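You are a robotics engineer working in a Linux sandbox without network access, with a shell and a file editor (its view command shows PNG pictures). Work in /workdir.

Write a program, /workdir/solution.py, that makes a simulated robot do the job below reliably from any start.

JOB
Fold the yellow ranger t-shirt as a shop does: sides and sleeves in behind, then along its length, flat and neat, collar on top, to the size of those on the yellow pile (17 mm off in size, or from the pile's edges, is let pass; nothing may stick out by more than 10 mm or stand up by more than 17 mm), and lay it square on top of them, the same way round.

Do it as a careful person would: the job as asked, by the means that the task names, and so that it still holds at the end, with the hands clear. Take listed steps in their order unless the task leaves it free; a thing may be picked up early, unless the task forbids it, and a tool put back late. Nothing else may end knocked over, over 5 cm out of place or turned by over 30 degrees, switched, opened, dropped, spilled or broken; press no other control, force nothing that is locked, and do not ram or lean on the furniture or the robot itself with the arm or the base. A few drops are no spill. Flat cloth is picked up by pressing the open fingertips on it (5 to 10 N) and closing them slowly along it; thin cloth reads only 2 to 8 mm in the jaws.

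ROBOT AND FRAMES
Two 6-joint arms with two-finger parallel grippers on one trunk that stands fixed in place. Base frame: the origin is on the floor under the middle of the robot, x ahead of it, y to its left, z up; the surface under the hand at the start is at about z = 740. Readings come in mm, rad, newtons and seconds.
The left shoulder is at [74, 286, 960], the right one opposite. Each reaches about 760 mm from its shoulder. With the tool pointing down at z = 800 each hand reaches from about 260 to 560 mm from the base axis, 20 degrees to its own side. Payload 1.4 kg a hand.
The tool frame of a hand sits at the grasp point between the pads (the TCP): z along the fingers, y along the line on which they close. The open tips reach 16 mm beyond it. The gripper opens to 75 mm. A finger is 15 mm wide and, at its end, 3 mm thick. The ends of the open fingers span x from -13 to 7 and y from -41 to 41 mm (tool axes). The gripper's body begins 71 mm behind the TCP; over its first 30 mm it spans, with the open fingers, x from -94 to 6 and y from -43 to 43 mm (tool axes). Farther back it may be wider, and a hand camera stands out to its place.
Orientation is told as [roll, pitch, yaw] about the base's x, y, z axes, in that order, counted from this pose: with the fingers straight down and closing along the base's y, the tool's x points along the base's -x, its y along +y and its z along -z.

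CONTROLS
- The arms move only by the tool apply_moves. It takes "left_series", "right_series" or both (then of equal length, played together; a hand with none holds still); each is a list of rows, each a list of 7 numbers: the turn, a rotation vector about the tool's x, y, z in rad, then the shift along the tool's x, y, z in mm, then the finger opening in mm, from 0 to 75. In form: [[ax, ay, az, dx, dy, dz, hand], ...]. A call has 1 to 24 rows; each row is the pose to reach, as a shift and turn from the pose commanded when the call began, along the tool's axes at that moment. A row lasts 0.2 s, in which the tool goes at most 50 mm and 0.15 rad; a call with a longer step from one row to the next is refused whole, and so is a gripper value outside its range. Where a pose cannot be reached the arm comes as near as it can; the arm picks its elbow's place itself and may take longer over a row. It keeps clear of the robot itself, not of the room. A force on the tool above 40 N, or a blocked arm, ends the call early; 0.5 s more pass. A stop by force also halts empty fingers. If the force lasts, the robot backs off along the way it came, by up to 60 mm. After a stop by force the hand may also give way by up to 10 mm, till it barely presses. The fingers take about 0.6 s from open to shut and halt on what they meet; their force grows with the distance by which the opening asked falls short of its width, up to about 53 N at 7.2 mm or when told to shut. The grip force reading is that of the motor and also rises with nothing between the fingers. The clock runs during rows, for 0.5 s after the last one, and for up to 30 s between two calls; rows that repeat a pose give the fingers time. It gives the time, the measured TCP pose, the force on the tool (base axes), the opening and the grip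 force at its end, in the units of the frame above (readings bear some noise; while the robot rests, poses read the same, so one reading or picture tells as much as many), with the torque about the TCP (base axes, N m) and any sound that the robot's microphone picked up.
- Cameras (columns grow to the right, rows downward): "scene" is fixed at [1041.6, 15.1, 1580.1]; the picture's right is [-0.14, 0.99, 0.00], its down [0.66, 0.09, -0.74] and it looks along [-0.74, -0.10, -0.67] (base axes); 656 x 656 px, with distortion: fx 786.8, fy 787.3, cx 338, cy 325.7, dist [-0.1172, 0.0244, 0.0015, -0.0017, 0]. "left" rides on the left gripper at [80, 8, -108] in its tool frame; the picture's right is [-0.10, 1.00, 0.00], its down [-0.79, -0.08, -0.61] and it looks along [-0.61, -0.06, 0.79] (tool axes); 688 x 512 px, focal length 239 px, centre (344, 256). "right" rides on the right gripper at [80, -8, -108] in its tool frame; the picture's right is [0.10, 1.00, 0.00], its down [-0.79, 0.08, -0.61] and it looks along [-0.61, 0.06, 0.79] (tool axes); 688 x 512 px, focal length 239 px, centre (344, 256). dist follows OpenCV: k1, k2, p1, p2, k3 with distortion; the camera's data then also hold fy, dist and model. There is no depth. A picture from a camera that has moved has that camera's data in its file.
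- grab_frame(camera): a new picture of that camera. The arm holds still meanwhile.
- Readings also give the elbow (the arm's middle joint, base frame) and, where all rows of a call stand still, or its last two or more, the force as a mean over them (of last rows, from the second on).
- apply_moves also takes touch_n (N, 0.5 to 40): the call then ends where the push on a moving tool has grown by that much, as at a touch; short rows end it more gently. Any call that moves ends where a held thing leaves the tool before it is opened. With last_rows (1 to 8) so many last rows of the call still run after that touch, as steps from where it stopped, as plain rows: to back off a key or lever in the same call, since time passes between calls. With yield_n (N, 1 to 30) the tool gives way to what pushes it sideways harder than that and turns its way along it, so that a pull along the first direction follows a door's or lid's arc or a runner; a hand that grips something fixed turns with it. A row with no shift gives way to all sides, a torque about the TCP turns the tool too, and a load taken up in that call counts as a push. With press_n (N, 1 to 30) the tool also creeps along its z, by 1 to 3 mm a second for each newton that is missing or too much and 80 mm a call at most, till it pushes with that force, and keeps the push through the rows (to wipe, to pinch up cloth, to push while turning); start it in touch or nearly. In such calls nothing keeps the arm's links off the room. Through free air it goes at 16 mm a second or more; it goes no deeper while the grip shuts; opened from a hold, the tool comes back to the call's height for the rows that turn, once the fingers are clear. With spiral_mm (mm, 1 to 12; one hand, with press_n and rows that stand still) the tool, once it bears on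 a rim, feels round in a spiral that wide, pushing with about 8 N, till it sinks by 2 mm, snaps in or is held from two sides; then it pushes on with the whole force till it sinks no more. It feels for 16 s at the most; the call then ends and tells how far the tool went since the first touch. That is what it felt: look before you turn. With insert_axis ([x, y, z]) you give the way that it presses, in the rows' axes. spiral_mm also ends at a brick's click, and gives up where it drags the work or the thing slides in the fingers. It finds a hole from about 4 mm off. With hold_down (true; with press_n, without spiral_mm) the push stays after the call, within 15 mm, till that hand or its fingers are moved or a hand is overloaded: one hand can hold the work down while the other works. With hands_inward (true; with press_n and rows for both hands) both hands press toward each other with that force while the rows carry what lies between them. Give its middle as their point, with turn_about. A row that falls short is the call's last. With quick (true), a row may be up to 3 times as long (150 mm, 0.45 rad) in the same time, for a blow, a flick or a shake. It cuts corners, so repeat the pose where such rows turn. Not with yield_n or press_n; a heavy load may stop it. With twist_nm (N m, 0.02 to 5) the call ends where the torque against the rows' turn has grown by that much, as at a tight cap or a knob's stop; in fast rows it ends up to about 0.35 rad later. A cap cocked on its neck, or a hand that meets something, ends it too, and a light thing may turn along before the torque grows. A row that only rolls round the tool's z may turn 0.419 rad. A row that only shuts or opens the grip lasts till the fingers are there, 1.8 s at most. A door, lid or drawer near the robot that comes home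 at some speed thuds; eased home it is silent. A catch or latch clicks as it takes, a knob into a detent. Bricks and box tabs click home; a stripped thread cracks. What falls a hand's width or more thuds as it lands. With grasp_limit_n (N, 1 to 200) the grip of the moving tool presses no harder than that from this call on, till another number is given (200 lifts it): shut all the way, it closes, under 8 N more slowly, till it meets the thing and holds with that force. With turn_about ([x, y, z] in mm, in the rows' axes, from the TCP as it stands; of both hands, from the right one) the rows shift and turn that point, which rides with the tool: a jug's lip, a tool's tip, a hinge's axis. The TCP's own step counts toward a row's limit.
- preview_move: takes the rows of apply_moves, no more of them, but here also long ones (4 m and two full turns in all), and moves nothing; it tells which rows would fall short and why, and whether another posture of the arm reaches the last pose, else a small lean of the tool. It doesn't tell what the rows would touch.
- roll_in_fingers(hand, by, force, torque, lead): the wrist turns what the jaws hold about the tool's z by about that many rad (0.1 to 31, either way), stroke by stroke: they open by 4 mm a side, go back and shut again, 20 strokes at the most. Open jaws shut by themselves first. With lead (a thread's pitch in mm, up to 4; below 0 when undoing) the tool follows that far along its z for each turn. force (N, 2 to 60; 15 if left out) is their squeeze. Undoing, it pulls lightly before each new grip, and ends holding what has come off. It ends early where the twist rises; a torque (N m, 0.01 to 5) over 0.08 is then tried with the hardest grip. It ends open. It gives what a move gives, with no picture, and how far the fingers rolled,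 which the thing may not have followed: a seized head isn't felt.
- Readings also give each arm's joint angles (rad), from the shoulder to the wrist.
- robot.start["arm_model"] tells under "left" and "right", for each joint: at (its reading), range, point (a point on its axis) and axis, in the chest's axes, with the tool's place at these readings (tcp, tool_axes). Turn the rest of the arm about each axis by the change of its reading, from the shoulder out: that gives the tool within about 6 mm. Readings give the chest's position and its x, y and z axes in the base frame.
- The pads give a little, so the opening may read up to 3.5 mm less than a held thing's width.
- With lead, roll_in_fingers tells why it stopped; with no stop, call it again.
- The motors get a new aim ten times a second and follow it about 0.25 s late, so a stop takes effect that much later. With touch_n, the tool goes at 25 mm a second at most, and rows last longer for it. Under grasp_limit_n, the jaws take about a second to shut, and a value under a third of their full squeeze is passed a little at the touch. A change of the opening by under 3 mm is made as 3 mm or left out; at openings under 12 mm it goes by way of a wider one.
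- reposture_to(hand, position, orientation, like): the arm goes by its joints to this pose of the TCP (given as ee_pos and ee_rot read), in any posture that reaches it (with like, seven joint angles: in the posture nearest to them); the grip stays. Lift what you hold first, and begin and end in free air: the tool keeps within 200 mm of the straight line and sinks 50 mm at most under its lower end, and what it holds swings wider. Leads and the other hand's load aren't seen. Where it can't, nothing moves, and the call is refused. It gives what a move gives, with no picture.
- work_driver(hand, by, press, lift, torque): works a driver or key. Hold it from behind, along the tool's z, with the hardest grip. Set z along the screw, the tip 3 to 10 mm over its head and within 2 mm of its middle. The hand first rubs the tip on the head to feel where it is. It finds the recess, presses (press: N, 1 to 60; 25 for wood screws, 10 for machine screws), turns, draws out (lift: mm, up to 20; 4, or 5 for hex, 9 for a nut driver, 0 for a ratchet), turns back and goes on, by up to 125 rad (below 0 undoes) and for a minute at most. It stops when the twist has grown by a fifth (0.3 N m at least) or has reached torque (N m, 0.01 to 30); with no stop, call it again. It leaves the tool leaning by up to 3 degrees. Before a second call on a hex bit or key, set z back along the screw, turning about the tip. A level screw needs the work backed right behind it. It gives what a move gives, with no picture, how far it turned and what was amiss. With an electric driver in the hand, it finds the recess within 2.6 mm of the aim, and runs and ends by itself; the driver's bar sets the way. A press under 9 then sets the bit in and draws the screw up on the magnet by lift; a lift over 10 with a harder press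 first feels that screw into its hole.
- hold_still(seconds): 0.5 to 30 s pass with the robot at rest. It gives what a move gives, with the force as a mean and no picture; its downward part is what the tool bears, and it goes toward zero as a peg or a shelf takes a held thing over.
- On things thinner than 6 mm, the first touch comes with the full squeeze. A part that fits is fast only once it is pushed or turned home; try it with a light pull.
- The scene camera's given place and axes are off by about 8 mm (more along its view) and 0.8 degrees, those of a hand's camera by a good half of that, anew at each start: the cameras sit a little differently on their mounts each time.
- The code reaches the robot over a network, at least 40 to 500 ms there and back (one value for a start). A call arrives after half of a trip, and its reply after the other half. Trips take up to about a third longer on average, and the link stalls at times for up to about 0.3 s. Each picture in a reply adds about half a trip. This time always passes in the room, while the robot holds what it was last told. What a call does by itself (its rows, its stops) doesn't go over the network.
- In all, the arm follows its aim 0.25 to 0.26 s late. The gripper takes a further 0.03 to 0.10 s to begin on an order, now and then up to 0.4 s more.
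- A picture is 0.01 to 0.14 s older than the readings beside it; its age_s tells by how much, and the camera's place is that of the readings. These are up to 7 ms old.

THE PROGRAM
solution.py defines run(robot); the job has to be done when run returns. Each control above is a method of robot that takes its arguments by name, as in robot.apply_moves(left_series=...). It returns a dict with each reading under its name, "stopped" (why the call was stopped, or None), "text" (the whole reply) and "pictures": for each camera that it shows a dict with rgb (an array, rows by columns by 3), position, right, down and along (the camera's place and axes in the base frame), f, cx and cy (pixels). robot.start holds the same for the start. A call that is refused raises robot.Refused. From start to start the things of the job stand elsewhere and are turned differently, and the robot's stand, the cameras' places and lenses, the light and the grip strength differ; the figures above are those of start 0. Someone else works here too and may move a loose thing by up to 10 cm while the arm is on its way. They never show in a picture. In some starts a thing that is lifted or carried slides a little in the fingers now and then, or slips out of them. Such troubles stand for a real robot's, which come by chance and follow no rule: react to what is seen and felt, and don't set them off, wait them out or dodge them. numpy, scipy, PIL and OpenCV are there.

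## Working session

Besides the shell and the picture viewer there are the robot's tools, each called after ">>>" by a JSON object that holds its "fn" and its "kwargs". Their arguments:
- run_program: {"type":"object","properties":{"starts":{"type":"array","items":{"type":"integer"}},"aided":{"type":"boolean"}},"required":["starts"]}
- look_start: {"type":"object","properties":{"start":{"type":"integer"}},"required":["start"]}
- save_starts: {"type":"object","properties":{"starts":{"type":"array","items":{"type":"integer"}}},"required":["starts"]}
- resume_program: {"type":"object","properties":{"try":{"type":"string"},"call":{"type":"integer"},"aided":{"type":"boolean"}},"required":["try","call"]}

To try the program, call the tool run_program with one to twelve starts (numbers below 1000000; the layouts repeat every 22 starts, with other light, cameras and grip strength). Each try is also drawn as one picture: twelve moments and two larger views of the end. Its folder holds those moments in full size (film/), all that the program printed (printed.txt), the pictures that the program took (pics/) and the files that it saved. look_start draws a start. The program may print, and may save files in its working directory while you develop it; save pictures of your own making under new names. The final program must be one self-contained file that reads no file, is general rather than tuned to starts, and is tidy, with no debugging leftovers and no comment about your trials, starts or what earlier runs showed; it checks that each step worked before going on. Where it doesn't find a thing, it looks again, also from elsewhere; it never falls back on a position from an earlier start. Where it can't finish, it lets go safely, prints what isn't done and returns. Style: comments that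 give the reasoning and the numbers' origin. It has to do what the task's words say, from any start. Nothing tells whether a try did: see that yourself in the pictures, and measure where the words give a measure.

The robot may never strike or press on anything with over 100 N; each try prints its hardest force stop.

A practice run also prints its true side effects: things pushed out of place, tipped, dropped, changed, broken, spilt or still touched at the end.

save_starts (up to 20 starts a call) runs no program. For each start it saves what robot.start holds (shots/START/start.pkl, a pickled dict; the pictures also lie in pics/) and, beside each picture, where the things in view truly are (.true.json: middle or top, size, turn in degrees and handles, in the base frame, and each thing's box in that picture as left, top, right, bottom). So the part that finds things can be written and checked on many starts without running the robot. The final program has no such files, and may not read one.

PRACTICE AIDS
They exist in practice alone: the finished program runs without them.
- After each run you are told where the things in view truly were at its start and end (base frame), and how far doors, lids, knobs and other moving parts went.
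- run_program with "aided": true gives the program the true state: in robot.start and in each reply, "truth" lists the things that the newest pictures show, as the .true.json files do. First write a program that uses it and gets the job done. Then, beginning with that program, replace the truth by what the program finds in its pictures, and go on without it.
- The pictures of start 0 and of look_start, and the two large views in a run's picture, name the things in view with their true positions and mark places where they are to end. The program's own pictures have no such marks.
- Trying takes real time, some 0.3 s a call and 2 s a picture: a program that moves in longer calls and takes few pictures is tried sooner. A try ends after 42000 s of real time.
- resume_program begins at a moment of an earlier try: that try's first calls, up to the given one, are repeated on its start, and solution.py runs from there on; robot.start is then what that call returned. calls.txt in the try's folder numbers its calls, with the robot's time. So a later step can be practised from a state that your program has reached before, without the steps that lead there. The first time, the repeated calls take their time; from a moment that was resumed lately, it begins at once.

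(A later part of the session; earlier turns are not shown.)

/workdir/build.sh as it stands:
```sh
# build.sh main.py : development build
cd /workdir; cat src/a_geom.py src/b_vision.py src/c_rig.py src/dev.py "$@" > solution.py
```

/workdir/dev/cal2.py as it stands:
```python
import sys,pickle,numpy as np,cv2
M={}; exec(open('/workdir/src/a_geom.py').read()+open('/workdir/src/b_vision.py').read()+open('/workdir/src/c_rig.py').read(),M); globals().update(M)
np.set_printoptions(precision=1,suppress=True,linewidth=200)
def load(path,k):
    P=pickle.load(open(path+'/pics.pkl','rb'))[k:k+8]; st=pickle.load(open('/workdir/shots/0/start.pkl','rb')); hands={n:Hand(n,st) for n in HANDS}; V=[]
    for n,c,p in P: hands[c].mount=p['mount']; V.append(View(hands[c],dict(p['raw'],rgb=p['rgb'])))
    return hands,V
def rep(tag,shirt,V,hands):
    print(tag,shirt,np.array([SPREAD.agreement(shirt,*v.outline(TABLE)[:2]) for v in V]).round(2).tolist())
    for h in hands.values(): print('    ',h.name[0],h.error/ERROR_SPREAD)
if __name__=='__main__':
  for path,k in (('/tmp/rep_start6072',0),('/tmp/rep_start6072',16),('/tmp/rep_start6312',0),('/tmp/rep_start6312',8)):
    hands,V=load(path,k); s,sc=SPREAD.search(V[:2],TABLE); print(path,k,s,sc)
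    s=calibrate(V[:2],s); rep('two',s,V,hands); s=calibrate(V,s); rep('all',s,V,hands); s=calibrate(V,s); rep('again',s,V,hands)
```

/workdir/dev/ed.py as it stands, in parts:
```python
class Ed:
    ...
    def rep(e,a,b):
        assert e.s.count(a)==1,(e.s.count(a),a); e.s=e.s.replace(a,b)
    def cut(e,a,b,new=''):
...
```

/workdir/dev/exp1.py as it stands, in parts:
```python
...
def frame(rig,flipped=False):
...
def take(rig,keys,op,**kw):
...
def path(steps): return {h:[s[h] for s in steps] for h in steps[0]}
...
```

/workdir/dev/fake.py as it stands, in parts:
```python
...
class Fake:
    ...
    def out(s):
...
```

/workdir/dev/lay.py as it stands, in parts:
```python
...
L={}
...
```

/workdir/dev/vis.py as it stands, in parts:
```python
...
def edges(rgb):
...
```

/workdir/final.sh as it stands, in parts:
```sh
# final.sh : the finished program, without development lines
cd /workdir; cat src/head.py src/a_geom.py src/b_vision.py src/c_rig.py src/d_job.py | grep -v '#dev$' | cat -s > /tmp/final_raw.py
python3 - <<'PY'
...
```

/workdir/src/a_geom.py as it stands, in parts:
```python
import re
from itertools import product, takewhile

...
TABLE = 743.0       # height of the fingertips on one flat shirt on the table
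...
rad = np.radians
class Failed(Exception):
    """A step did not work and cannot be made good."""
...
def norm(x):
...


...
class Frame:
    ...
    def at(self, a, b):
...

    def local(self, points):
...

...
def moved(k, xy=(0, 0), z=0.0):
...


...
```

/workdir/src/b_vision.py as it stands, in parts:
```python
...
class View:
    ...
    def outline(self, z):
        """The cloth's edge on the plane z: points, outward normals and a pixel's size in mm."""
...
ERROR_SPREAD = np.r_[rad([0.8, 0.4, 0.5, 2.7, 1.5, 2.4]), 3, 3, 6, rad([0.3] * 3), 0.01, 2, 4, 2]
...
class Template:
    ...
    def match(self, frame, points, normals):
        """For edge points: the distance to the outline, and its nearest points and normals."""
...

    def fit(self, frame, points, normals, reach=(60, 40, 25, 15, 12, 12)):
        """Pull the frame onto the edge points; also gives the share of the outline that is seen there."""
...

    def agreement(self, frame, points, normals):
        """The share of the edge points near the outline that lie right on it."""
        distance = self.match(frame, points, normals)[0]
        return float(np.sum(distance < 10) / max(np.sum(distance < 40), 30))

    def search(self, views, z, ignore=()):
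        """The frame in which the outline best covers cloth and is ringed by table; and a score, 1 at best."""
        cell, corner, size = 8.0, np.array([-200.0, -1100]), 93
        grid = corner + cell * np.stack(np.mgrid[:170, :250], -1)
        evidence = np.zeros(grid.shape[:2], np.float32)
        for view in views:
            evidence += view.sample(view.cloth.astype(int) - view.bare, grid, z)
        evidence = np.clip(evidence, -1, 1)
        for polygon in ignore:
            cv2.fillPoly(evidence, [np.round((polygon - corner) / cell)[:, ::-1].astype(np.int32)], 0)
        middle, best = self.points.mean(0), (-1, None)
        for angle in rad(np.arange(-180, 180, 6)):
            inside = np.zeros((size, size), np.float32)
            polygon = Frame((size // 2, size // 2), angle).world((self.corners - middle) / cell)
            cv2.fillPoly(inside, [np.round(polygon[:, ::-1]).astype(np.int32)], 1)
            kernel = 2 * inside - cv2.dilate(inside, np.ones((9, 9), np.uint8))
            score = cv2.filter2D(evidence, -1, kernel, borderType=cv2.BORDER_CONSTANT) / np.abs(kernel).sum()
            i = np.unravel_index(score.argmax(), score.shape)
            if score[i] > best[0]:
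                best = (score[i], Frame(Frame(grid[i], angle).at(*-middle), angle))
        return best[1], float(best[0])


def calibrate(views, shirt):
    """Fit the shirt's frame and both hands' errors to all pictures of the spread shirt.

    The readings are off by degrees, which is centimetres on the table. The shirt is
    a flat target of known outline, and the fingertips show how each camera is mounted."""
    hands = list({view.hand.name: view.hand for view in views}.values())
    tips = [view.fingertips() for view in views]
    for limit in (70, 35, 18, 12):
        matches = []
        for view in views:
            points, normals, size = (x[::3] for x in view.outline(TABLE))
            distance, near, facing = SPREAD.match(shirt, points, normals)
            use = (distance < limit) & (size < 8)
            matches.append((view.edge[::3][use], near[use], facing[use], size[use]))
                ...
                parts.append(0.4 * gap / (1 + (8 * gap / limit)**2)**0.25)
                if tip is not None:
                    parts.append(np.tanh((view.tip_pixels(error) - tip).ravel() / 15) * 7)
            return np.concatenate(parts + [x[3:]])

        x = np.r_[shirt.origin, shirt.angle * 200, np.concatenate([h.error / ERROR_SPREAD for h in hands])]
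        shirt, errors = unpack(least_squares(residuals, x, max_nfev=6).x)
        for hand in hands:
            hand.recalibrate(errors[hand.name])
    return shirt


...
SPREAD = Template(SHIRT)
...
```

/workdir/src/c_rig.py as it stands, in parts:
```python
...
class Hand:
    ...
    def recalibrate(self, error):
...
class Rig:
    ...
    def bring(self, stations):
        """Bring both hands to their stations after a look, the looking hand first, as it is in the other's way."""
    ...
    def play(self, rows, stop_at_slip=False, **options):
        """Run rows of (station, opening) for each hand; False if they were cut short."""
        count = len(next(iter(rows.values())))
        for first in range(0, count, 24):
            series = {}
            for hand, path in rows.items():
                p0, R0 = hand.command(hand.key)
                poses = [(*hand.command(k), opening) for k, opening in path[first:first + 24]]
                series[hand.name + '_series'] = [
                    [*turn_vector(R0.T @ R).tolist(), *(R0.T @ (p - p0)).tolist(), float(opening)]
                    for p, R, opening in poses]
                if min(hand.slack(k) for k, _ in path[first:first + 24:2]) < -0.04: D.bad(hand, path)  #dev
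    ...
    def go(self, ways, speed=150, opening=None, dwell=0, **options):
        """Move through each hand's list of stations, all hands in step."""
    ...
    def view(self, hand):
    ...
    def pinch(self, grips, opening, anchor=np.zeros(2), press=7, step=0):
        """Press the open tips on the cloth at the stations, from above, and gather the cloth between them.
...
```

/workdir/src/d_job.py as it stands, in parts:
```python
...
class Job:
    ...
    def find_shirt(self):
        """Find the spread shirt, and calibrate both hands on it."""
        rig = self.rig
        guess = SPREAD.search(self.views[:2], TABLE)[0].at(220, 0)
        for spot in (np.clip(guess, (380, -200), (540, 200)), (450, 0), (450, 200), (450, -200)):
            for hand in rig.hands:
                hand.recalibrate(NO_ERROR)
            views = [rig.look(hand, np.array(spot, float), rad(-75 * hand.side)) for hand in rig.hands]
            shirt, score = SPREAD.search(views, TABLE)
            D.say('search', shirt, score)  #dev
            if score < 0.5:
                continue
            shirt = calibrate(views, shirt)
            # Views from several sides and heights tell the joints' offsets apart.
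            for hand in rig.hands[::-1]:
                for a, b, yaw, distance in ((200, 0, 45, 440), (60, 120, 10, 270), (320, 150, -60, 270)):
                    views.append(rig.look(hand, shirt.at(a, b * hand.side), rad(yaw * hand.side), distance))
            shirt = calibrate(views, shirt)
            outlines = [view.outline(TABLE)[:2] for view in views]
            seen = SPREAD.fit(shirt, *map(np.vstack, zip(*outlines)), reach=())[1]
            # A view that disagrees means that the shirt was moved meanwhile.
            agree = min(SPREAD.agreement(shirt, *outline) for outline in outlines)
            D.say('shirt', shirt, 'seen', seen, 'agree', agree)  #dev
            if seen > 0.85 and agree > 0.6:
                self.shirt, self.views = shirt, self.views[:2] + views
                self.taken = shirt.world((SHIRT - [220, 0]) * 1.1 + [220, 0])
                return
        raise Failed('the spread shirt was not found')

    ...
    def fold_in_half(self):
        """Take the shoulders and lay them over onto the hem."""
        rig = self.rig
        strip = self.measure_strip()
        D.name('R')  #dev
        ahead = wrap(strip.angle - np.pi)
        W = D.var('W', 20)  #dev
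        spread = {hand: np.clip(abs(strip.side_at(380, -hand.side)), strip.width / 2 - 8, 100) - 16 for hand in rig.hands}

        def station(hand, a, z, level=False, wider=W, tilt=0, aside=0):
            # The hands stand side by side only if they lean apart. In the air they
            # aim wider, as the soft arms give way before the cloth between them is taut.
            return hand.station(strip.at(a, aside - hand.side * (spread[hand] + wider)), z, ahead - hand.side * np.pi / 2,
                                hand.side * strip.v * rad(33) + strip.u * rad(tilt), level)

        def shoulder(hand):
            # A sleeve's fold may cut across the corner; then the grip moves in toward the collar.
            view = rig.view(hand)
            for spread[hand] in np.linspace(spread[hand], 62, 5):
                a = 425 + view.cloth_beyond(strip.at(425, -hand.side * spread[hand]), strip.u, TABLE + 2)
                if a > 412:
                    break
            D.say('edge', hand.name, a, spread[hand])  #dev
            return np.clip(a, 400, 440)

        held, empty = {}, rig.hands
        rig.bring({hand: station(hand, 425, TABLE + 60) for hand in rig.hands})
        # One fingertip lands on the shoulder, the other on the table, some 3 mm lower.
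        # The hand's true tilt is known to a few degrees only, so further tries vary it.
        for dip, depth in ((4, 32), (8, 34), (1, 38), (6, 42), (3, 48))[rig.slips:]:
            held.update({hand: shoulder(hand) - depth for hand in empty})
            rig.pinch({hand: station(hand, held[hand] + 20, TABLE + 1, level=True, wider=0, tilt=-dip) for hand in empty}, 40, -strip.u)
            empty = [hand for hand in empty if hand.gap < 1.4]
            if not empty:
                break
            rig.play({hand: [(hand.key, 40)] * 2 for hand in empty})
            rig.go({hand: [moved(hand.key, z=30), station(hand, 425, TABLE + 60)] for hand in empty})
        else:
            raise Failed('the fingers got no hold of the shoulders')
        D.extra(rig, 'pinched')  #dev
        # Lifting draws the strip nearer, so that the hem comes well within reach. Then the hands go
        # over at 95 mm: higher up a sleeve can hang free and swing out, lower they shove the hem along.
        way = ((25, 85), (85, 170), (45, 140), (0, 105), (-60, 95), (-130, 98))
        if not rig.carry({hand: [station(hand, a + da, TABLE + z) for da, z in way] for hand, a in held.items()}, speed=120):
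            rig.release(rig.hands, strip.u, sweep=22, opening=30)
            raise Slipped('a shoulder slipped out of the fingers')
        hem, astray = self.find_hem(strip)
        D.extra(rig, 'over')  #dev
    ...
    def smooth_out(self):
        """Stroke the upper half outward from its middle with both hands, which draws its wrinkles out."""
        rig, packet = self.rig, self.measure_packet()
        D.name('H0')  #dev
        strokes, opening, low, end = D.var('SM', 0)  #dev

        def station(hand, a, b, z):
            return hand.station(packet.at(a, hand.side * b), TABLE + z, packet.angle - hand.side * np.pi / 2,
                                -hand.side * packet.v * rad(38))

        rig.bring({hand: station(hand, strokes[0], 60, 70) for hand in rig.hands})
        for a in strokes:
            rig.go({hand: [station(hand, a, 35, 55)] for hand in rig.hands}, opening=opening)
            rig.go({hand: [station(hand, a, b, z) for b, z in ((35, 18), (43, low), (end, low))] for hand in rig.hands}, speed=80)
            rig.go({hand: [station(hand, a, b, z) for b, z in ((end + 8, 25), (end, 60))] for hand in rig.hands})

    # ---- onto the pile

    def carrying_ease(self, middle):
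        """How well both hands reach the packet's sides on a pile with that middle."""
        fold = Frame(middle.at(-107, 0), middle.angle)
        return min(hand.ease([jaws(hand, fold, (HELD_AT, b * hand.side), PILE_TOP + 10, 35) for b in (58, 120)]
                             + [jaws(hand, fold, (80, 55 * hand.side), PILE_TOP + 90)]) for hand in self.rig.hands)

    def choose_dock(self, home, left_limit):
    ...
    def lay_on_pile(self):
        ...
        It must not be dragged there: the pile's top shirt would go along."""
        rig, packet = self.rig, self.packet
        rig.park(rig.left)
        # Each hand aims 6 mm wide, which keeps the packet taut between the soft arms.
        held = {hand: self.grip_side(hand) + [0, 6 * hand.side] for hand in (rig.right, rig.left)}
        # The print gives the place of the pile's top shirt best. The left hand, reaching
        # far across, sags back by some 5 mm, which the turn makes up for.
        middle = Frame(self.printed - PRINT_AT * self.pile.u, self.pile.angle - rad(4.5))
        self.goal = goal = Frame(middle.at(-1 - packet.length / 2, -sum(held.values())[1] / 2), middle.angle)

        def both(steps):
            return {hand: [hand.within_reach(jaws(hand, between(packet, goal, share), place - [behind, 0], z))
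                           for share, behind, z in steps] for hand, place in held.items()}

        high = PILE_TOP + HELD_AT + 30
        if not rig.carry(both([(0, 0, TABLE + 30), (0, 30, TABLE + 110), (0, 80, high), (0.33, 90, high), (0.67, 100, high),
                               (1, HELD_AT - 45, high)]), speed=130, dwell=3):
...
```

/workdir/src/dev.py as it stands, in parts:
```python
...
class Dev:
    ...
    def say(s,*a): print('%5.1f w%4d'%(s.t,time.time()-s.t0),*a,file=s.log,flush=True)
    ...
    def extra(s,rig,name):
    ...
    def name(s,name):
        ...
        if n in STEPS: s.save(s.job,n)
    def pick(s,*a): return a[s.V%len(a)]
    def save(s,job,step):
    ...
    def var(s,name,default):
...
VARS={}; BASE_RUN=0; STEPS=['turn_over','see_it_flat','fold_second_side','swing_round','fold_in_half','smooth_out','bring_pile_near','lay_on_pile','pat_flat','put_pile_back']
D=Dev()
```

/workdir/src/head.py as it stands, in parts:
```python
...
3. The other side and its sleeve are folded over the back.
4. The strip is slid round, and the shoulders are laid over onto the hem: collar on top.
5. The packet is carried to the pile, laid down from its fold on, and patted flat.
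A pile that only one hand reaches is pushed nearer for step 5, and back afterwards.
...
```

View /workdir/dev/m.png

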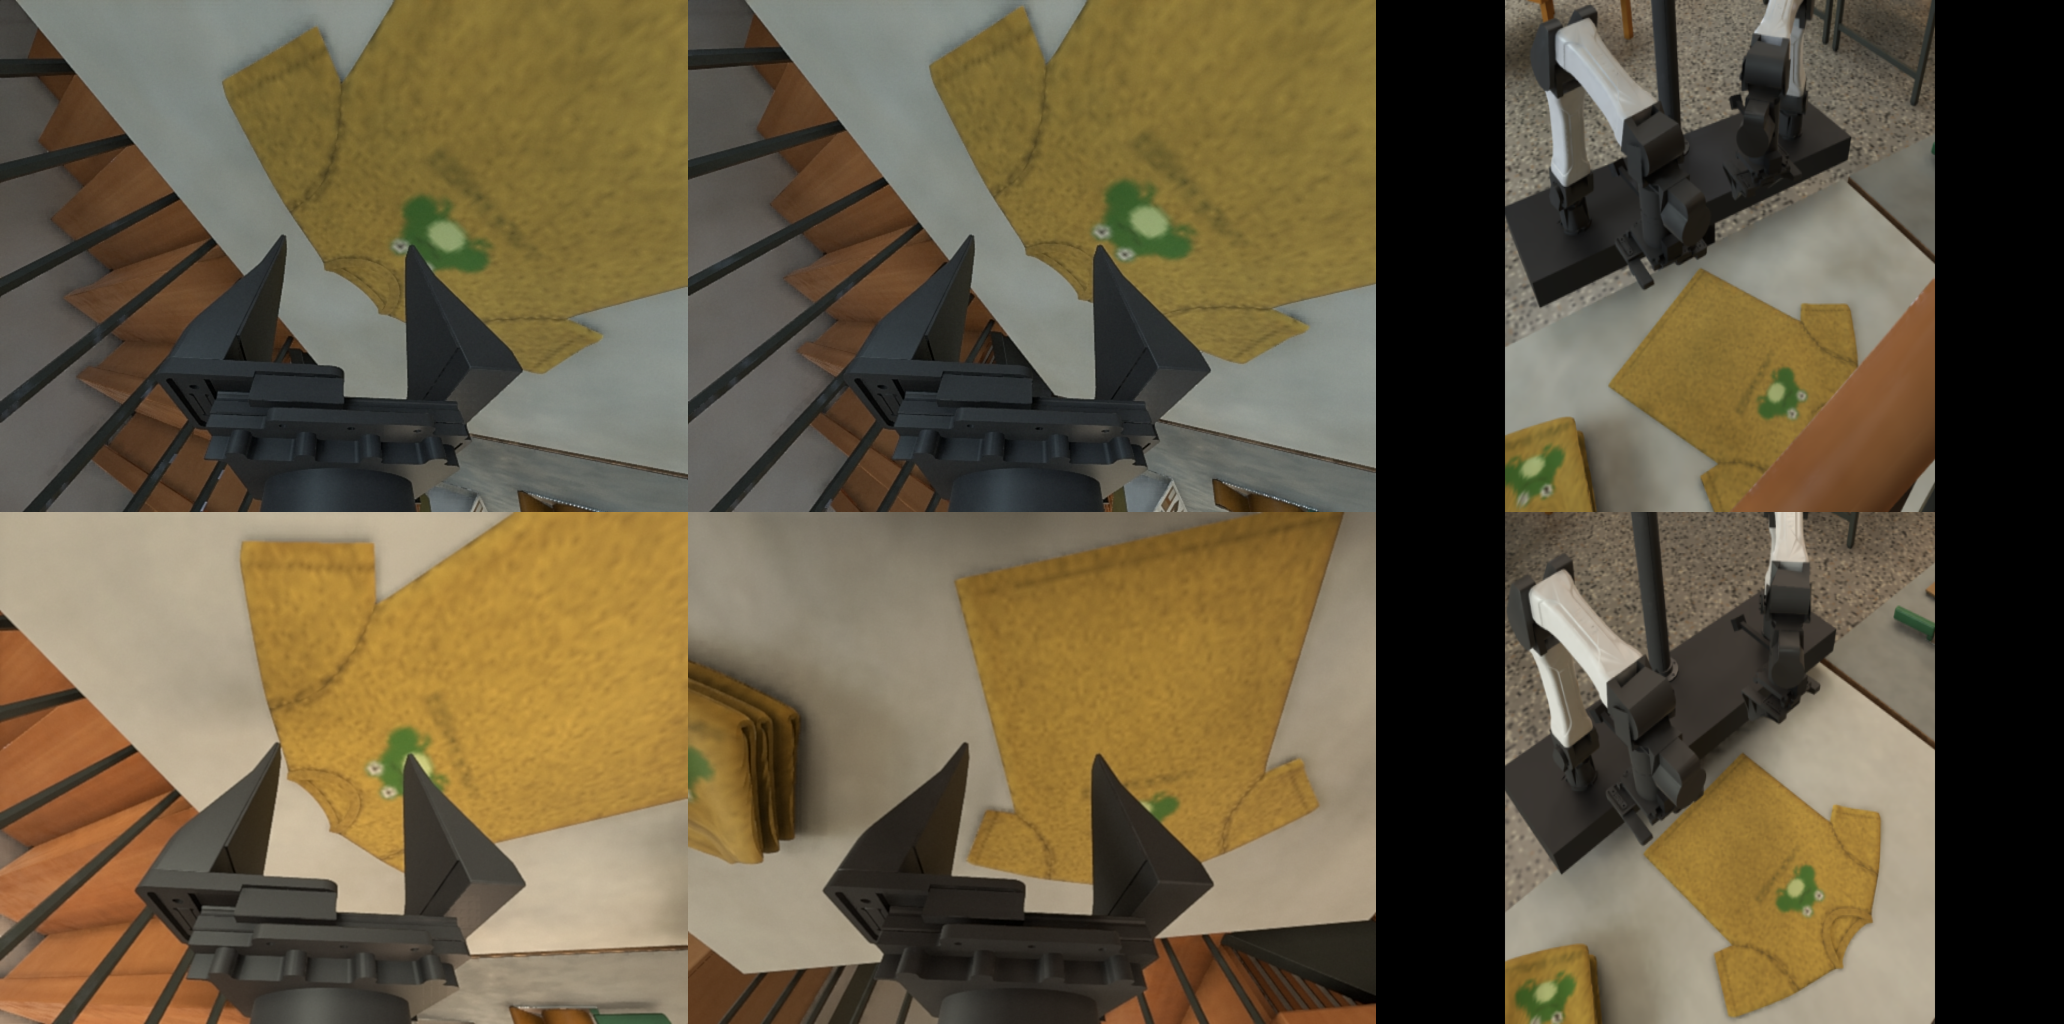

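```bash
cd /workdir && cp src/d_job.py src/d_job_056.py && cp src/b_vision.py src/b_vision_056.py && cp src/c_rig.py src/c_rig_056.py && python3 - <<'E'
import sys; sys.path.insert(0,'dev')
from ed import Ed
e=Ed('a_geom.py'); e.rep("from itertools import product, takewhile","from itertools import combinations, product, takewhile"); e.save()
e=Ed('b_vision.py')
e.cut("    def agreement(self","    def search(self",'''    def miss(self, frame, points, normals):
        """By how many mm the edge points near the outline miss it on average."""
        distance, near, facing = self.match(frame, points, normals)
        gaps = ((frame.local(points) - near) * facing).sum(1)[distance < 40]
        return float(np.mean(abs(gaps))) if len(gaps) > 30 else 40.0

''')
e.rep('''    a flat target of known outline, and the fingertips show how each camera is mounted."""''','''    a flat target of known outline, and the fingertips show how each camera is mounted.
    Gives the frame, and by how many mm the worst view still misses the outline."""''')
e.rep('''            hand.recalibrate(errors[hand.name])
    return shirt
''','''            hand.recalibrate(errors[hand.name])
    return shirt, max(SPREAD.miss(shirt, *view.outline(TABLE)[:2]) for view in views)
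''')
e.save()
e=Ed('d_job.py')
e.rep("            shirt = calibrate(views, shirt)\n            # Views from","            shirt, _ = calibrate(views, shirt)\n            # Views from")
e.cut("            shirt = calibrate(views, shirt)\n            outlines","                self.taken = shirt.world",'''            shirt, miss = calibrate(views, shirt)
            D.say('first fit', shirt, miss)  #dev
            # Sound views fit within 2 mm. A single odd one is left out; several mean that the shirt was moved.
            if miss > 2.2:
                views = min(combinations(views, len(views) - 1), key=lambda rest: calibrate(rest, shirt)[1])
                shirt, miss = calibrate(views, shirt)
            seen = SPREAD.fit(shirt, *map(np.vstack, zip(*(view.outline(TABLE)[:2] for view in views))), reach=())[1]
            D.say('shirt', shirt, 'seen', seen, 'miss', miss, *[norm(h.error / ERROR_SPREAD).round(1) for h in rig.hands])  #dev
            if seen > 0.85 and miss < 4:
                self.shirt, self.views = shirt, [*self.views[:2], *views]
''')
e.rep("        W = D.var('W', 20)  #dev\n","")
e.cut("        def station(hand, a, z, level=False, wider=W","        def shoulder(hand):",'''        def station(hand, a, z, level=False, wider=20, tilt=0, aside=0, lean=33):
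            # The hands stand side by side only if they lean apart. In the air they
            # aim wider, as the soft arms give way before the cloth between them is taut.
            return hand.station(strip.at(a, aside - hand.side * (spread[hand] + wider)), z, ahead - hand.side * np.pi / 2,
                                hand.side * strip.v * rad(lean) + strip.u * rad(tilt), level)

''')
e.cut("        held, empty = {}, rig.hands","        D.extra(rig, 'pinched')",'''        def take(hands, depth, dip, lean):
            # One fingertip lands on the shoulder, the other on the table, some 3 mm lower: hence the dip.
            held.update({hand: shoulder(hand) - depth for hand in hands})
            rig.pinch({hand: station(hand, held[hand] + 20, TABLE + 1, level=True, wider=0, tilt=-dip, lean=lean)
                       for hand in hands}, 40, -strip.u)

        held = {}
        rig.bring({hand: station(hand, 425, TABLE + 60) for hand in rig.hands})
        take(rig.hands, 40 if rig.slips else 32, dip=4, lean=33)
        for hand in rig.hands:
            if hand.name[0] in D.var('F', '') and not rig.slips: hand.gap = 0  #dev
            # Alone, a hand has room to stand nearly upright, which pinches more surely.
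            # Its true tilt is known to a few degrees only, so the tries vary the dip.
            for least, depth, dip in ((2.0, 36, 2), (2.0, 42, 4), (1.4, 46, 0), (1.4, 50, 3)):
                if hand.gap >= least:
                    break
                rig.play({hand: [(hand.key, 40)] * 2})
                rig.go({hand: [moved(hand.key, z=30), station(hand, 425, TABLE + 60)]})
                take([hand], depth, dip, lean=12)
                rig.go({hand: [station(hand, held[hand], TABLE + 12, wider=0)]})
            if hand.gap < 1.4:
                raise Failed('the fingers got no hold of a shoulder')
''')
e.cut("        strokes, opening, low, end = D.var","    # ---- onto the pile",'''
        def station(hand, a, b, z):
            # Near the middle line, the hands clear each other only if they lean well apart.
            return hand.station(packet.at(a, hand.side * b), TABLE + z, packet.angle - hand.side * np.pi / 2,
                                -hand.side * packet.v * rad(38))

        rig.bring({hand: station(hand, 140, 60, 70) for hand in rig.hands})
        # Both strokes lie between the fold and the hem. Aimed 6 mm under the table, the soft arms press with
        # a few newtons; the hands pull against each other, and lift off before the packet's edges.
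        for a in (140, 95):
            rig.go({hand: [station(hand, a, 35, 55)] for hand in rig.hands}, opening=20)
            rig.go({hand: [station(hand, a, b, z) for b, z in ((35, 18), (43, -6), (85, -6))] for hand in rig.hands}, speed=80)
            rig.go({hand: [station(hand, a, b, z) for b, z in ((93, 25), (85, 60))] for hand in rig.hands})

''')
e.rep("middle.at(-1 - packet.length / 2","middle.at(2 - packet.length / 2")
e.save()
e=Ed('c_rig.py')
e.rep('''        count = len(next(iter(rows.values())))
''','''        if stop_at_slip: rows = D.slip(self, rows)  #dev
        count = len(next(iter(rows.values())))
''')
e.save()
e=Ed('dev.py')
e.rep("    def pick(s,*a)",'''    def slip(s,rig,rows):
        v=VARS.get('X'); v=v and v[s.V%len(v)]
        f=sys._getframe(1); names=[]
        while f: names.append(f.f_code.co_name); f=f.f_back
        if not v or rig.slips or v[0] not in names: return rows
        s.say('FORCED SLIP',v); out={}
        for h,p in rows.items():
            p=p[:max(2,int(len(p)*v[2]))]; k=p[-1][0]; out[h]=p+[(k,w if h.name[0]==v[1] else 0) for w in (25,25,25,25,0,0,0,0)]
        return out
    def pick(s,*a)''')
e.save()
e=Ed('head.py')
e.rep("4. The strip is slid round, and the shoulders are laid over onto the hem: collar on top.\n5. The packet is carried","4. The strip is slid round, and the shoulders are laid over onto the hem: collar on top.\n5. The packet is stroked smooth, carried")
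e.rep(" to the pile, laid down from its fold on, and patted flat."," to the pile, laid down from its fold on and patted flat.")
e.save()
E
cat src/head.py; grep -n "agreement\|calibrate(" src/[a-d]_*[a-z].py | grep -v _0; cat dev/fake.py | head -60
```

```text
"""Fold a spread t-shirt as a shop does and lay it on the pile of its kind.

1. Both hand cameras find the shirt, whose known outline also calibrates the soft arms.
2. The shirt is lifted by one fold line and laid on its face: the first side is in.
3. The other side and its sleeve are folded over the back.
4. The strip is slid round, and the shoulders are laid over onto the hem: collar on top.
5. The packet is stroked smooth, carried to the pile, laid down from its fold on and patted flat.
A pile that only one hand reaches is pushed nearer for step 5, and back afterwards.
"""
src/b_vision.py:201:def calibrate(views, shirt):
src/b_vision.py:235:            hand.recalibrate(errors[hand.name])
src/c_rig.py:27:    def recalibrate(self, error):
src/d_job.py:28:                hand.recalibrate(NO_ERROR)
src/d_job.py:34:            shirt, _ = calibrate(views, shirt)
src/d_job.py:39:            shirt, miss = calibrate(views, shirt)
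src/d_job.py:43:                views = min(combinations(views, len(views) - 1), key=lambda rest: calibrate(rest, shirt)[1])
src/d_job.py:44:                shirt, miss = calibrate(views, shirt)
import sys,pickle,json,os,inspect,numpy as np,cv2,time
sys.path.insert(0,'/workdir/dev')
from lay import L
from scipy.spatial.transform import Rotation
# dry run: an ideal arm, cloth drawn where the program expects it
class Fake:
    class Refused(Exception): pass
    def __init__(s,M,n):
        s.M=M; s.start=pickle.load(open(f'/workdir/shots/{n}/start.pkl','rb')); s.lay=L[n]; s.r=dict(s.start); s.R0=M['STRAIGHT_DOWN']
        s.P={h:(np.array(s.r[h+'_ee_pos']),Rotation.from_euler('xyz',s.r[h+'_ee_rot']).as_matrix()@s.R0) for h in('left','right')}; s.mount={}
        for h,(p,R) in s.P.items(): c,A=M['camera_pose'](s.start['pictures'][h]); s.mount[h]=(R.T@(c-p),R.T@A)
    def out(s):
        for h,(p,R) in s.P.items(): s.r[h+'_ee_pos']=(p+[0,0,max(0,743-(p+R@s.M['TIPS'])[2])]).tolist(); s.r[h+'_ee_rot']=Rotation.from_matrix(R@s.R0).as_euler('xyz').tolist()
        return dict(s.r)
    def reposture_to(s,hand,position,orientation,like): s.P[hand]=(np.array(position),Rotation.from_euler('xyz',orientation).as_matrix()@s.R0); s.r['t']+=1.5; s.r[hand+'_joint angles']=like; return s.out()
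    def apply_moves(s,**kw):
        for h in('left','right'):
            rows=kw.get(h+'_series')
            if rows:
                a=np.array([[0]*7]+rows); assert len(rows)<=24; T=s.M['turn']
                assert np.linalg.norm(np.diff(a[:,3:6],axis=0),axis=1).max()<=50,'step'
                w=max(np.linalg.norm(s.M['turn_vector'](T(x[:3]).T@T(y[:3]))) for x,y in zip(a,a[1:])); assert w<=0.15,('turn',w)
                p,R=s.P[h]; s.P[h]=(p+R@a[-1,3:6],R@T(a[-1,:3])); n=len(rows); s.r[h+'_finger_gap']=max(6,rows[-1][6])
                if 'insert_axis' in kw and n==3: s.P[h]=(s.P[h][0]+30*R@kw['insert_axis'],s.P[h][1])
        s.r['t']+=n*.2+.8; return s.out()
    def hold_still(s,seconds): return s.out()
    def grab_frame(s,camera):
        M=s.M; F=M['Frame']
        if camera=='scene': return {'pictures':{'scene':s.start['pictures']['scene']}}
        st=inspect.stack(); names=[f.function for f in st]; job=[f.frame.f_locals['self'] for f in st if type(f.frame.f_locals.get('self')).__name__=='Job'][0]
        p,R=s.P[camera]; c=p+R@s.mount[camera][0]; A=R@s.mount[camera][1]
        v,u=np.mgrid[:512:2,:688:2]; ray=np.stack([(u-344)/239,(v-256)/239,np.ones(u.shape)],-1)@A.T; im=np.full((256,344,3),(150,140,130),np.uint8)
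        def draw(poly,z,col):
            xy=c[:2]+ray[...,:2]*((z-c[2])/np.minimum(ray[...,2],-1e-3))[...,None]; m=np.zeros((2400,2400),np.uint8); cv2.fillPoly(m,[np.round(poly+1200).astype(np.int32)],1)
            im[cv2.remap(m,(xy[...,0]+1200).astype(np.float32),(xy[...,1]+1200).astype(np.float32),cv2.INTER_NEAREST)>0]=col
        box=lambda a0,a1,w:np.array([(a0,w),(a1,w),(a1,-w),(a0,-w)],float); Y=(170,130,40); S=M['SHIRT']; placed=getattr(job,'placed',False)
        if 'fold_second_side' in names or 'measure_turned' in names: sh=job.shirt.world(np.c_[S[:,0],np.maximum(S[:,1]*job.side,-96)*job.side])
        elif 'fold_in_half' in names and 'view' in names and s.r['left_finger_gap']<7: sh=job.shirt.world(box(112,332,94))
        elif 'swing_round' in names or 'fold_in_half' in names: sh=job.shirt.world(box(0,432,94))
        elif job.pile_top>810: sh=None; placed=True
        elif 'smooth_out' in names or 'lay_on_pile' in names or 'bring_pile_near' in names: sh=job.shirt.world(box(0,215,94))
        else: sh=F(s.lay[0],s.lay[1]).world(S)
        if not placed: draw(sh,743,Y)
        pile=F(s.lay[2],s.lay[3]) if s.lay[2] is not None else F((512,-476),0)
        if 'push_pile' in names: l=st[names.index('push_pile')].frame.f_locals; s.pile=M['between'](l['start'],l['end'],l['shares'][-1])
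        pile=getattr(s,'pile',pile)
        for z in (750,765,780,792): draw(pile.world(box(-113,102,90)),z,Y)
        draw(pile.world(box(-60,0,40)),802,(50,110,45))
        return {'pictures':{camera:dict(rgb=cv2.resize(im,(688,512)),position=c,right=A[:,0],down=A[:,1],along=A[:,2],f=239.,cx=344.5,cy=256.5)}}
if __name__=='__main__':
    for n in sys.argv[1:]:
        d=f'/tmp/dry_start{n}'; os.makedirs(d,exist_ok=True); os.chdir(d); M={}; exec(open('/workdir/solution.py').read(),M)
        M['pickle']=type('P',(),{'dump':staticmethod(lambda *a:0)}); f=Fake(M,int(n)%22); M['run'](f)
        print('--',n,'t',round(f.r['t']),[l.strip()[:3]+l.strip()[11:].replace('PATH slack','') for l in open('log.txt') if 'PATH' in l or 'UNR' in l or 'Error' in l or 'Failed' in l])
```

```bash
cd /workdir && for b in 045 046 047 048 056; do echo $b $(for d in runs/${b}_start*; do echo -n "$(( ${d##*start} % 22 )) "; done); done
cat > dev/cal7.py <<'E'
import sys,time; sys.path.insert(0,'/workdir/dev')
from cal2 import *
for path,k in (('/tmp/rep_start6072',0),('/tmp/rep_start6072',16),('runs/056_start6312',0)):
    hands,views=load(path,k); t=time.time(); shirt,sc=SPREAD.search(views[:2],TABLE); shirt,_=calibrate(views[:2],shirt); shirt,miss=calibrate(views,shirt); V=list(views); print(shirt,miss)
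    if miss>2.2:
        views=min(combinations(views,len(views)-1),key=lambda rest:calibrate(rest,shirt)[1]); shirt,miss=calibrate(views,shirt)
    print('  ',shirt,miss,[i for i,v in enumerate(V) if v not in views],[norm(h.error/ERROR_SPREAD).round(1) for h in hands.values()],time.time()-t)
E
python3 dev/cal7.py; bash build.sh src/d_job.py; echo "VARS={'F':['lr']}" >> solution.py; timeout 500 python3 dev/fake.py 0 7 19
```

```text
045 2 3 6 11 4 9 10 16 8 13 17 18
046 0 1 2 5 7 12 13 14 15 19 20 21
047 7 13 15 20 1 2 13 18 8 11 13 14
048 0 1 4 7 9 11 13 15 16 19 20 5
056 7 19 20 7 13 20 15 11 0 1 18 9
(210,-104 6.2) 7.634850334958499
   (199,-105 4.7) 0.8176760872439881 [4] [np.float64(3.5), np.float64(4.3)] 14.513006210327148
(214,-103 6.2) 2.5086687202961264
   (199,-105 4.2) 1.1626674086878346 [4] [np.float64(4.5), np.float64(4.2)] 13.919020652770996
(285,-222 25.8) 16.1608689691859
   (283,-221 25.4) 0.8697070882449698 [4] [np.float64(3.6), np.float64(3.7)] 14.570565700531006
The shirt lies folded on the pile.
-- 0 t 267 ['37. l -0.08 s [601.  30. 782.] [ 5. 28.  2.]']
The shirt lies folded on the pile.
-- 7 t 265 []
The shirt lies folded on the pile.
-- 19 t 267 ['38. r -0.11 s [ 716. -167.  782.] [-5. 40. -3.]']
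```

```bash
cd /workdir && bash build.sh src/d_job.py; cat >> solution.py <<'E'
VARS={'F':['','l','r','lr']+['']*8,'X':[None]*4+[('lay_face_down','l',0.6),('fold_second_side','r',0.55),('fold_in_half','l',0.5),('lay_on_pile','r',0.5)]+[None]*4}
E
python3 -c "print([22*(300+i)+l for i,l in enumerate([3,6,10,17,8,12,14,21,2,16,0,20])])"; timeout 500 python3 dev/fake.py 6603 6696 6722 2>&1 | tail; grep -c FORCED /tmp/dry_start6696/log.txt
```

```text
[6603, 6628, 6654, 6683, 6696, 6722, 6746, 6775, 6778, 6814, 6820, 6862]
The shirt lies folded on the pile.
-- 6603 t 240 ['40. l -0.05 4 [ 171.  220. 1108.] [-80.  35. -26.]']
The shirt lies folded on the pile.
-- 6696 t 241 ['208  r -0.09 4 [ 201. -288. 1038.] [ 80.  32. -12.]', '226  r -0.09 4 [ 201. -288. 1038.] [ 80.  32. -12.]']
The shirt lies folded on the pile.
-- 6722 t 241 []
1
```

>>> {"fn": "run_program", "kwargs": {"starts": [6603,6628,6654,6683,6696,6722,6746,6775,6778,6814,6820,6862], "aided": true}}

```text
start 6603: the program ran to its end; ended at 239 s after 179 calls; force stops 0; side effects: none; picture: runs/057_start6603/film.png
truly, at the start (base frame, mm): yellow ranger t-shirt middle [441.0, 60.0, 742.0], its own corners (two of the hem, then the upper outer ends) [[234.0, 256.0, 742.0], [189.0, -74.0, 742.0], [520.0, -205.0, 741.0], [587.0, 294.0, 743.0]], the middle of its top edge [642.0, 33.0, 742.0], 100% lying open; folded yellow t-shirt middle [442.0, -307.0, 793.0], turned -72.0 degrees; folded yellow t-shirt middle [453.0, -305.0, 772.0], turned -71.0 degrees; folded yellow t-shirt middle [446.0, -300.0, 751.0], turned -74.0 degrees
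truly, at the end (base frame, mm): yellow ranger t-shirt middle [429.0, -308.0, 813.0], its own corners (two of the hem, then the upper outer ends) [[491.0, -260.0, 811.0], [508.0, -318.0, 809.0], [469.0, -255.0, 818.0], [450.0, -302.0, 807.0]], the middle of its top edge [541.0, -272.0, 804.0], 30% lying open; folded yellow t-shirt middle [454.0, -304.0, 771.0], turned -71.0 degrees; folded yellow t-shirt middle [448.0, -303.0, 750.0], turned -74.0 degrees
The shirt lies folded on the pile.

start 6628: the program ran to its end; ended at 303 s after 200 calls; force stops 0; side effects: none; picture: runs/057_start6628/film.png
truly, at the start (base frame, mm): yellow ranger t-shirt middle [406.0, 2.0, 742.0], its own corners (two of the hem, then the upper outer ends) [[170.0, 161.0, 742.0], [180.0, -172.0, 742.0], [529.0, -247.0, 743.0], [513.0, 258.0, 743.0]], the middle of its top edge [609.0, 8.0, 742.0], 100% lying open; folded yellow t-shirt middle [380.0, -442.0, 792.0], turned -113.0 degrees; folded yellow t-shirt middle [387.0, -446.0, 771.0], turned -112.0 degrees; folded yellow t-shirt middle [383.0, -437.0, 750.0], turned -114.0 degrees
truly, at the end (base frame, mm): yellow ranger t-shirt middle [367.0, -436.0, 813.0], its own corners (two of the hem, then the upper outer ends) [[441.0, -442.0, 813.0], [412.0, -501.0, 812.0], [435.0, -420.0, 822.0], [403.0, -483.0, 809.0]], the middle of its top edge [461.0, -495.0, 804.0], 30% lying open; folded yellow t-shirt middle [372.0, -444.0, 792.0], turned -115.0 degrees; folded yellow t-shirt middle [379.0, -446.0, 771.0], turned -114.0 degrees; folded yellow t-shirt middle [374.0, -439.0, 750.0], turned -115.0 degrees
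The shirt lies folded on the pile.

start 6654: the program ran to its end; ended at 302 s after 188 calls; force stops 0; side effects: none; picture: runs/057_start6654/film.png
truly, at the start (base frame, mm): yellow ranger t-shirt middle [539.0, -111.0, 742.0], its own corners (two of the hem, then the upper outer ends) [[341.0, 94.0, 742.0], [282.0, -234.0, 742.0], [607.0, -380.0, 743.0], [697.0, 117.0, 743.0]], the middle of its top edge [739.0, -147.0, 742.0], 100% lying open; folded yellow t-shirt middle [392.0, -473.0, 792.0], turned -105.0 degrees; folded yellow t-shirt middle [400.0, -482.0, 771.0], turned -104.0 degrees; folded yellow t-shirt middle [395.0, -473.0, 750.0], turned -107.0 degrees
truly, at the end (base frame, mm): yellow ranger t-shirt middle [385.0, -471.0, 814.0], its own corners (two of the hem, then the upper outer ends) [[457.0, -463.0, 813.0], [442.0, -529.0, 813.0], [450.0, -450.0, 821.0], [428.0, -483.0, 809.0]], the middle of its top edge [498.0, -507.0, 804.0], 30% lying open; folded yellow t-shirt middle [398.0, -476.0, 792.0], turned -106.0 degrees; folded yellow t-shirt middle [407.0, -483.0, 771.0], turned -105.0 degrees; folded yellow t-shirt middle [401.0, -480.0, 750.0], turned -107.0 degrees
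The shirt lies folded on the pile.

start 6683: the program ran to its end; ended at 300 s after 197 calls; force stops 0; side effects: none; picture: runs/057_start6683/film.png
truly, at the start (base frame, mm): yellow ranger t-shirt middle [453.0, 7.0, 742.0], its own corners (two of the hem, then the upper outer ends) [[234.0, 190.0, 742.0], [210.0, -142.0, 742.0], [549.0, -253.0, 743.0], [586.0, 251.0, 743.0]], the middle of its top edge [655.0, -7.0, 742.0], 100% lying open; folded yellow t-shirt middle [420.0, -480.0, 792.0], turned -77.0 degrees; folded yellow t-shirt middle [431.0, -476.0, 771.0], turned -76.0 degrees; folded yellow t-shirt middle [424.0, -470.0, 750.0], turned -78.0 degrees
truly, at the end (base frame, mm): yellow ranger t-shirt middle [404.0, -476.0, 813.0], its own corners (two of the hem, then the upper outer ends) [[461.0, -431.0, 811.0], [477.0, -511.0, 810.0], [474.0, -442.0, 815.0], [409.0, -383.0, 793.0]], the middle of its top edge [520.0, -448.0, 804.0], 30% lying open; folded yellow t-shirt middle [423.0, -474.0, 750.0], turned -80.0 degrees
The shirt lies folded on the pile.

start 6696: the program ran to its end; ended at 100 s after 70 calls; force stops 0; side effects: none; picture: runs/057_start6696/film.png
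truly, at the start (base frame, mm): yellow ranger t-shirt middle [492.0, 52.0, 742.0], its own corners (two of the hem, then the upper outer ends) [[241.0, 187.0, 742.0], [284.0, -144.0, 742.0], [639.0, -184.0, 743.0], [573.0, 317.0, 743.0]], the middle of its top edge [693.0, 78.0, 742.0], 100% lying open; folded yellow t-shirt middle [352.0, -470.0, 792.0], turned -85.0 degrees; folded yellow t-shirt middle [364.0, -466.0, 771.0], turned -84.0 degrees; folded yellow t-shirt middle [358.0, -464.0, 750.0], turned -86.0 degrees
truly, at the end (base frame, mm): yellow ranger t-shirt middle [269.0, -13.0, 763.0], its own corners (two of the hem, then the upper outer ends) [[254.0, 120.0, 742.0], [283.0, -87.0, 791.0], [317.0, -19.0, 742.0], [168.0, -20.0, 751.0]], the middle of its top edge [241.0, 26.0, 750.0], 23% lying open; folded yellow t-shirt middle [352.0, -470.0, 792.0], turned -85.0 degrees; folded yellow t-shirt middle [364.0, -466.0, 771.0], turned -84.0 degrees; folded yellow t-shirt middle [358.0, -464.0, 750.0], turned -86.0 degrees
Trying again: the shirt slipped out of the fingers.
Not done: folding the first side in, laying the shirt flat on its face, folding the second side in, turning the shirt round, folding it along its length, smoothing it, getting at the pile, laying the shirt on the pile, leaving it flat and square. Reason: the spread shirt was not found.

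start 6722: the program ran to its end; ended at 140 s after 102 calls; force stops 0; side effects: none; picture: runs/057_start6722/film.png
truly, at the start (base frame, mm): yellow ranger t-shirt middle [429.0, 110.0, 742.0], its own corners (two of the hem, then the upper outer ends) [[207.0, 289.0, 742.0], [189.0, -43.0, 742.0], [530.0, -148.0, 743.0], [557.0, 356.0, 743.0]], the middle of its top edge [632.0, 99.0, 742.0], 100% lying open; folded yellow t-shirt middle [441.0, -367.0, 792.0], turned -95.0 degrees; folded yellow t-shirt middle [452.0, -372.0, 771.0], turned -94.0 degrees; folded yellow t-shirt middle [446.0, -368.0, 750.0], turned -96.0 degrees
truly, at the end (base frame, mm): yellow ranger t-shirt middle [462.0, -1.0, 746.0], its own corners (two of the hem, then the upper outer ends) [[305.0, 200.0, 754.0], [473.0, 227.0, 748.0], [442.0, -121.0, 751.0], [448.0, -92.0, 756.0]], the middle of its top edge [520.0, -191.0, 742.0], 66% lying open; folded yellow t-shirt middle [441.0, -367.0, 792.0], turned -95.0 degrees; folded yellow t-shirt middle [452.0, -372.0, 771.0], turned -94.0 degrees; folded yellow t-shirt middle [446.0, -368.0, 750.0], turned -96.0 degrees
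Trying again: the side slipped out of the fingers.
Not done: folding the second side in, turning the shirt round, folding it along its length, smoothing it, getting at the pile, laying the shirt on the pile, leaving it flat and square. Reason: the fingers got no hold of the cloth.

start 6746: the program ran to its end; ended at 140 s after 99 calls; force stops 0; side effects: none; picture: runs/057_start6746/film.png
truly, at the start (base frame, mm): yellow ranger t-shirt middle [537.0, 94.0, 742.0], its own corners (two of the hem, then the upper outer ends) [[278.0, 213.0, 742.0], [342.0, -114.0, 742.0], [698.0, -132.0, 743.0], [601.0, 364.0, 743.0]], the middle of its top edge [736.0, 133.0, 742.0], 100% lying open; folded yellow t-shirt middle [400.0, -286.0, 792.0], turned -84.0 degrees; folded yellow t-shirt middle [412.0, -282.0, 771.0], turned -83.0 degrees; folded yellow t-shirt middle [406.0, -279.0, 750.0], turned -86.0 degrees
truly, at the end (base frame, mm): yellow ranger t-shirt middle [315.0, 12.0, 748.0], its own corners (two of the hem, then the upper outer ends) [[508.0, 111.0, 749.0], [521.0, 28.0, 754.0], [246.0, 35.0, 750.0], [263.0, -32.0, 761.0]], the middle of its top edge [217.0, -16.0, 775.0], 43% lying open; folded yellow t-shirt middle [400.0, -286.0, 792.0], turned -84.0 degrees; folded yellow t-shirt middle [412.0, -282.0, 771.0], turned -83.0 degrees; folded yellow t-shirt middle [406.0, -279.0, 750.0], turned -86.0 degrees
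Trying again: a shoulder slipped out of the fingers.
Not done: folding it along its length, smoothing it, getting at the pile, laying the shirt on the pile, leaving it flat and square. Reason: the folded shirt has not come out in shape.

start 6775: the program ran to its end; ended at 313 s after 209 calls; force stops 0; side effects: none; picture: runs/057_start6775/film.png
truly, at the start (base frame, mm): yellow ranger t-shirt middle [414.0, 74.0, 742.0], its own corners (two of the hem, then the upper outer ends) [[174.0, 228.0, 742.0], [192.0, -104.0, 742.0], [542.0, -172.0, 743.0], [515.0, 332.0, 743.0]], the middle of its top edge [617.0, 85.0, 742.0], 100% lying open; folded yellow t-shirt middle [362.0, -335.0, 792.0], turned -99.0 degrees; folded yellow t-shirt middle [371.0, -344.0, 771.0], turned -98.0 degrees; folded yellow t-shirt middle [366.0, -340.0, 750.0], turned -100.0 degrees
truly, at the end (base frame, mm): yellow ranger t-shirt middle [340.0, -323.0, 819.0], its own corners (two of the hem, then the upper outer ends) [[422.0, -327.0, 814.0], [307.0, -201.0, 758.0], [388.0, -314.0, 823.0], [363.0, -351.0, 812.0]], the middle of its top edge [462.0, -358.0, 804.0], 24% lying open; folded yellow t-shirt middle [367.0, -323.0, 792.0], turned -89.0 degrees; folded yellow t-shirt middle [372.0, -344.0, 771.0], turned -97.0 degrees; folded yellow t-shirt middle [366.0, -339.0, 750.0], turned -100.0 degrees
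Trying again: the folded shirt slipped out of the fingers.
Not done: leaving it flat and square. Reason: the shirt does not lie square on the pile.

start 6778: the program ran to its end; ended at 286 s after 178 calls; force stops 0; side effects: none; picture: runs/057_start6778/film.png
truly, at the start (base frame, mm): yellow ranger t-shirt middle [412.0, -39.0, 742.0], its own corners (two of the hem, then the upper outer ends) [[198.0, 150.0, 742.0], [165.0, -182.0, 742.0], [501.0, -301.0, 743.0], [551.0, 201.0, 743.0]], the middle of its top edge [614.0, -59.0, 742.0], 100% lying open; folded yellow t-shirt middle [347.0, -488.0, 792.0], turned -115.0 degrees; folded yellow t-shirt middle [354.0, -491.0, 771.0], turned -114.0 degrees; folded yellow t-shirt middle [351.0, -482.0, 750.0], turned -117.0 degrees
truly, at the end (base frame, mm): yellow ranger t-shirt middle [328.0, -488.0, 813.0], its own corners (two of the hem, then the upper outer ends) [[414.0, -487.0, 811.0], [363.0, -559.0, 812.0], [359.0, -473.0, 808.0], [358.0, -548.0, 818.0]], the middle of its top edge [430.0, -547.0, 804.0], 31% lying open
The shirt lies folded on the pile.

start 6814: the program ran to its end; ended at 266 s after 184 calls; force stops 0; side effects: none; picture: runs/057_start6814/film.png
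truly, at the start (base frame, mm): yellow ranger t-shirt middle [479.0, 128.0, 742.0], its own corners (two of the hem, then the upper outer ends) [[221.0, 250.0, 742.0], [282.0, -78.0, 742.0], [637.0, -99.0, 743.0], [546.0, 397.0, 743.0]], the middle of its top edge [678.0, 165.0, 742.0], 100% lying open; folded yellow t-shirt middle [401.0, -419.0, 792.0], turned -96.0 degrees; folded yellow t-shirt middle [411.0, -425.0, 771.0], turned -95.0 degrees; folded yellow t-shirt middle [405.0, -421.0, 750.0], turned -98.0 degrees
truly, at the end (base frame, mm): yellow ranger t-shirt middle [392.0, -419.0, 814.0], its own corners (two of the hem, then the upper outer ends) [[463.0, -389.0, 820.0], [447.0, -496.0, 813.0], [429.0, -400.0, 808.0], [439.0, -493.0, 819.0]], the middle of its top edge [482.0, -425.0, 804.0], 29% lying open; folded yellow t-shirt middle [404.0, -419.0, 792.0], turned -97.0 degrees; folded yellow t-shirt middle [413.0, -424.0, 771.0], turned -96.0 degrees; folded yellow t-shirt middle [407.0, -422.0, 750.0], turned -97.0 degrees
The shirt lies folded on the pile.

start 6820: the program ran to its end; ended at 288 s after 178 calls; force stops 0; side effects: none; picture: runs/057_start6820/film.png
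truly, at the start (base frame, mm): yellow ranger t-shirt middle [431.0, -85.0, 742.0], its own corners (two of the hem, then the upper outer ends) [[186.0, 62.0, 742.0], [214.0, -270.0, 742.0], [566.0, -327.0, 743.0], [524.0, 176.0, 743.0]], the middle of its top edge [633.0, -68.0, 742.0], 100% lying open; folded yellow t-shirt middle [354.0, -588.0, 792.0], turned -120.0 degrees; folded yellow t-shirt middle [359.0, -590.0, 771.0], turned -119.0 degrees; folded yellow t-shirt middle [356.0, -583.0, 750.0], turned -122.0 degrees
truly, at the end (base frame, mm): yellow ranger t-shirt middle [333.0, -578.0, 813.0], its own corners (two of the hem, then the upper outer ends) [[415.0, -595.0, 805.0], [371.0, -632.0, 812.0], [365.0, -612.0, 807.0], [344.0, -634.0, 816.0]], the middle of its top edge [434.0, -647.0, 804.0], 30% lying open
The shirt lies folded on the pile.

start 6862: the program ran to its end; ended at 289 s after 183 calls; force stops 0; side effects: none; picture: runs/057_start6862/film.png
truly, at the start (base frame, mm): yellow ranger t-shirt middle [492.0, -115.0, 742.0], its own corners (two of the hem, then the upper outer ends) [[210.0, -67.0, 742.0], [356.0, -366.0, 742.0], [705.0, -292.0, 743.0], [485.0, 162.0, 743.0]], the middle of its top edge [674.0, -27.0, 742.0], 100% lying open; folded yellow t-shirt middle [494.0, -552.0, 792.0], turned -103.0 degrees; folded yellow t-shirt middle [503.0, -563.0, 771.0], turned -102.0 degrees; folded yellow t-shirt middle [498.0, -554.0, 750.0], turned -105.0 degrees
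truly, at the end (base frame, mm): yellow ranger t-shirt middle [461.0, 52.0, 751.0], its own corners (two of the hem, then the upper outer ends) [[527.0, 86.0, 748.0], [533.0, 34.0, 750.0], [501.0, 92.0, 747.0], [513.0, 3.0, 754.0]], the middle of its top edge [579.0, 66.0, 742.0], 29% lying open; folded yellow t-shirt middle [495.0, -552.0, 792.0], turned -105.0 degrees; folded yellow t-shirt middle [504.0, -559.0, 771.0], turned -104.0 degrees; folded yellow t-shirt middle [499.0, -557.0, 750.0], turned -105.0 degrees
Not done: laying the shirt on the pile, leaving it flat and square. Reason: the fingers got no hold of the folded shirt.
```

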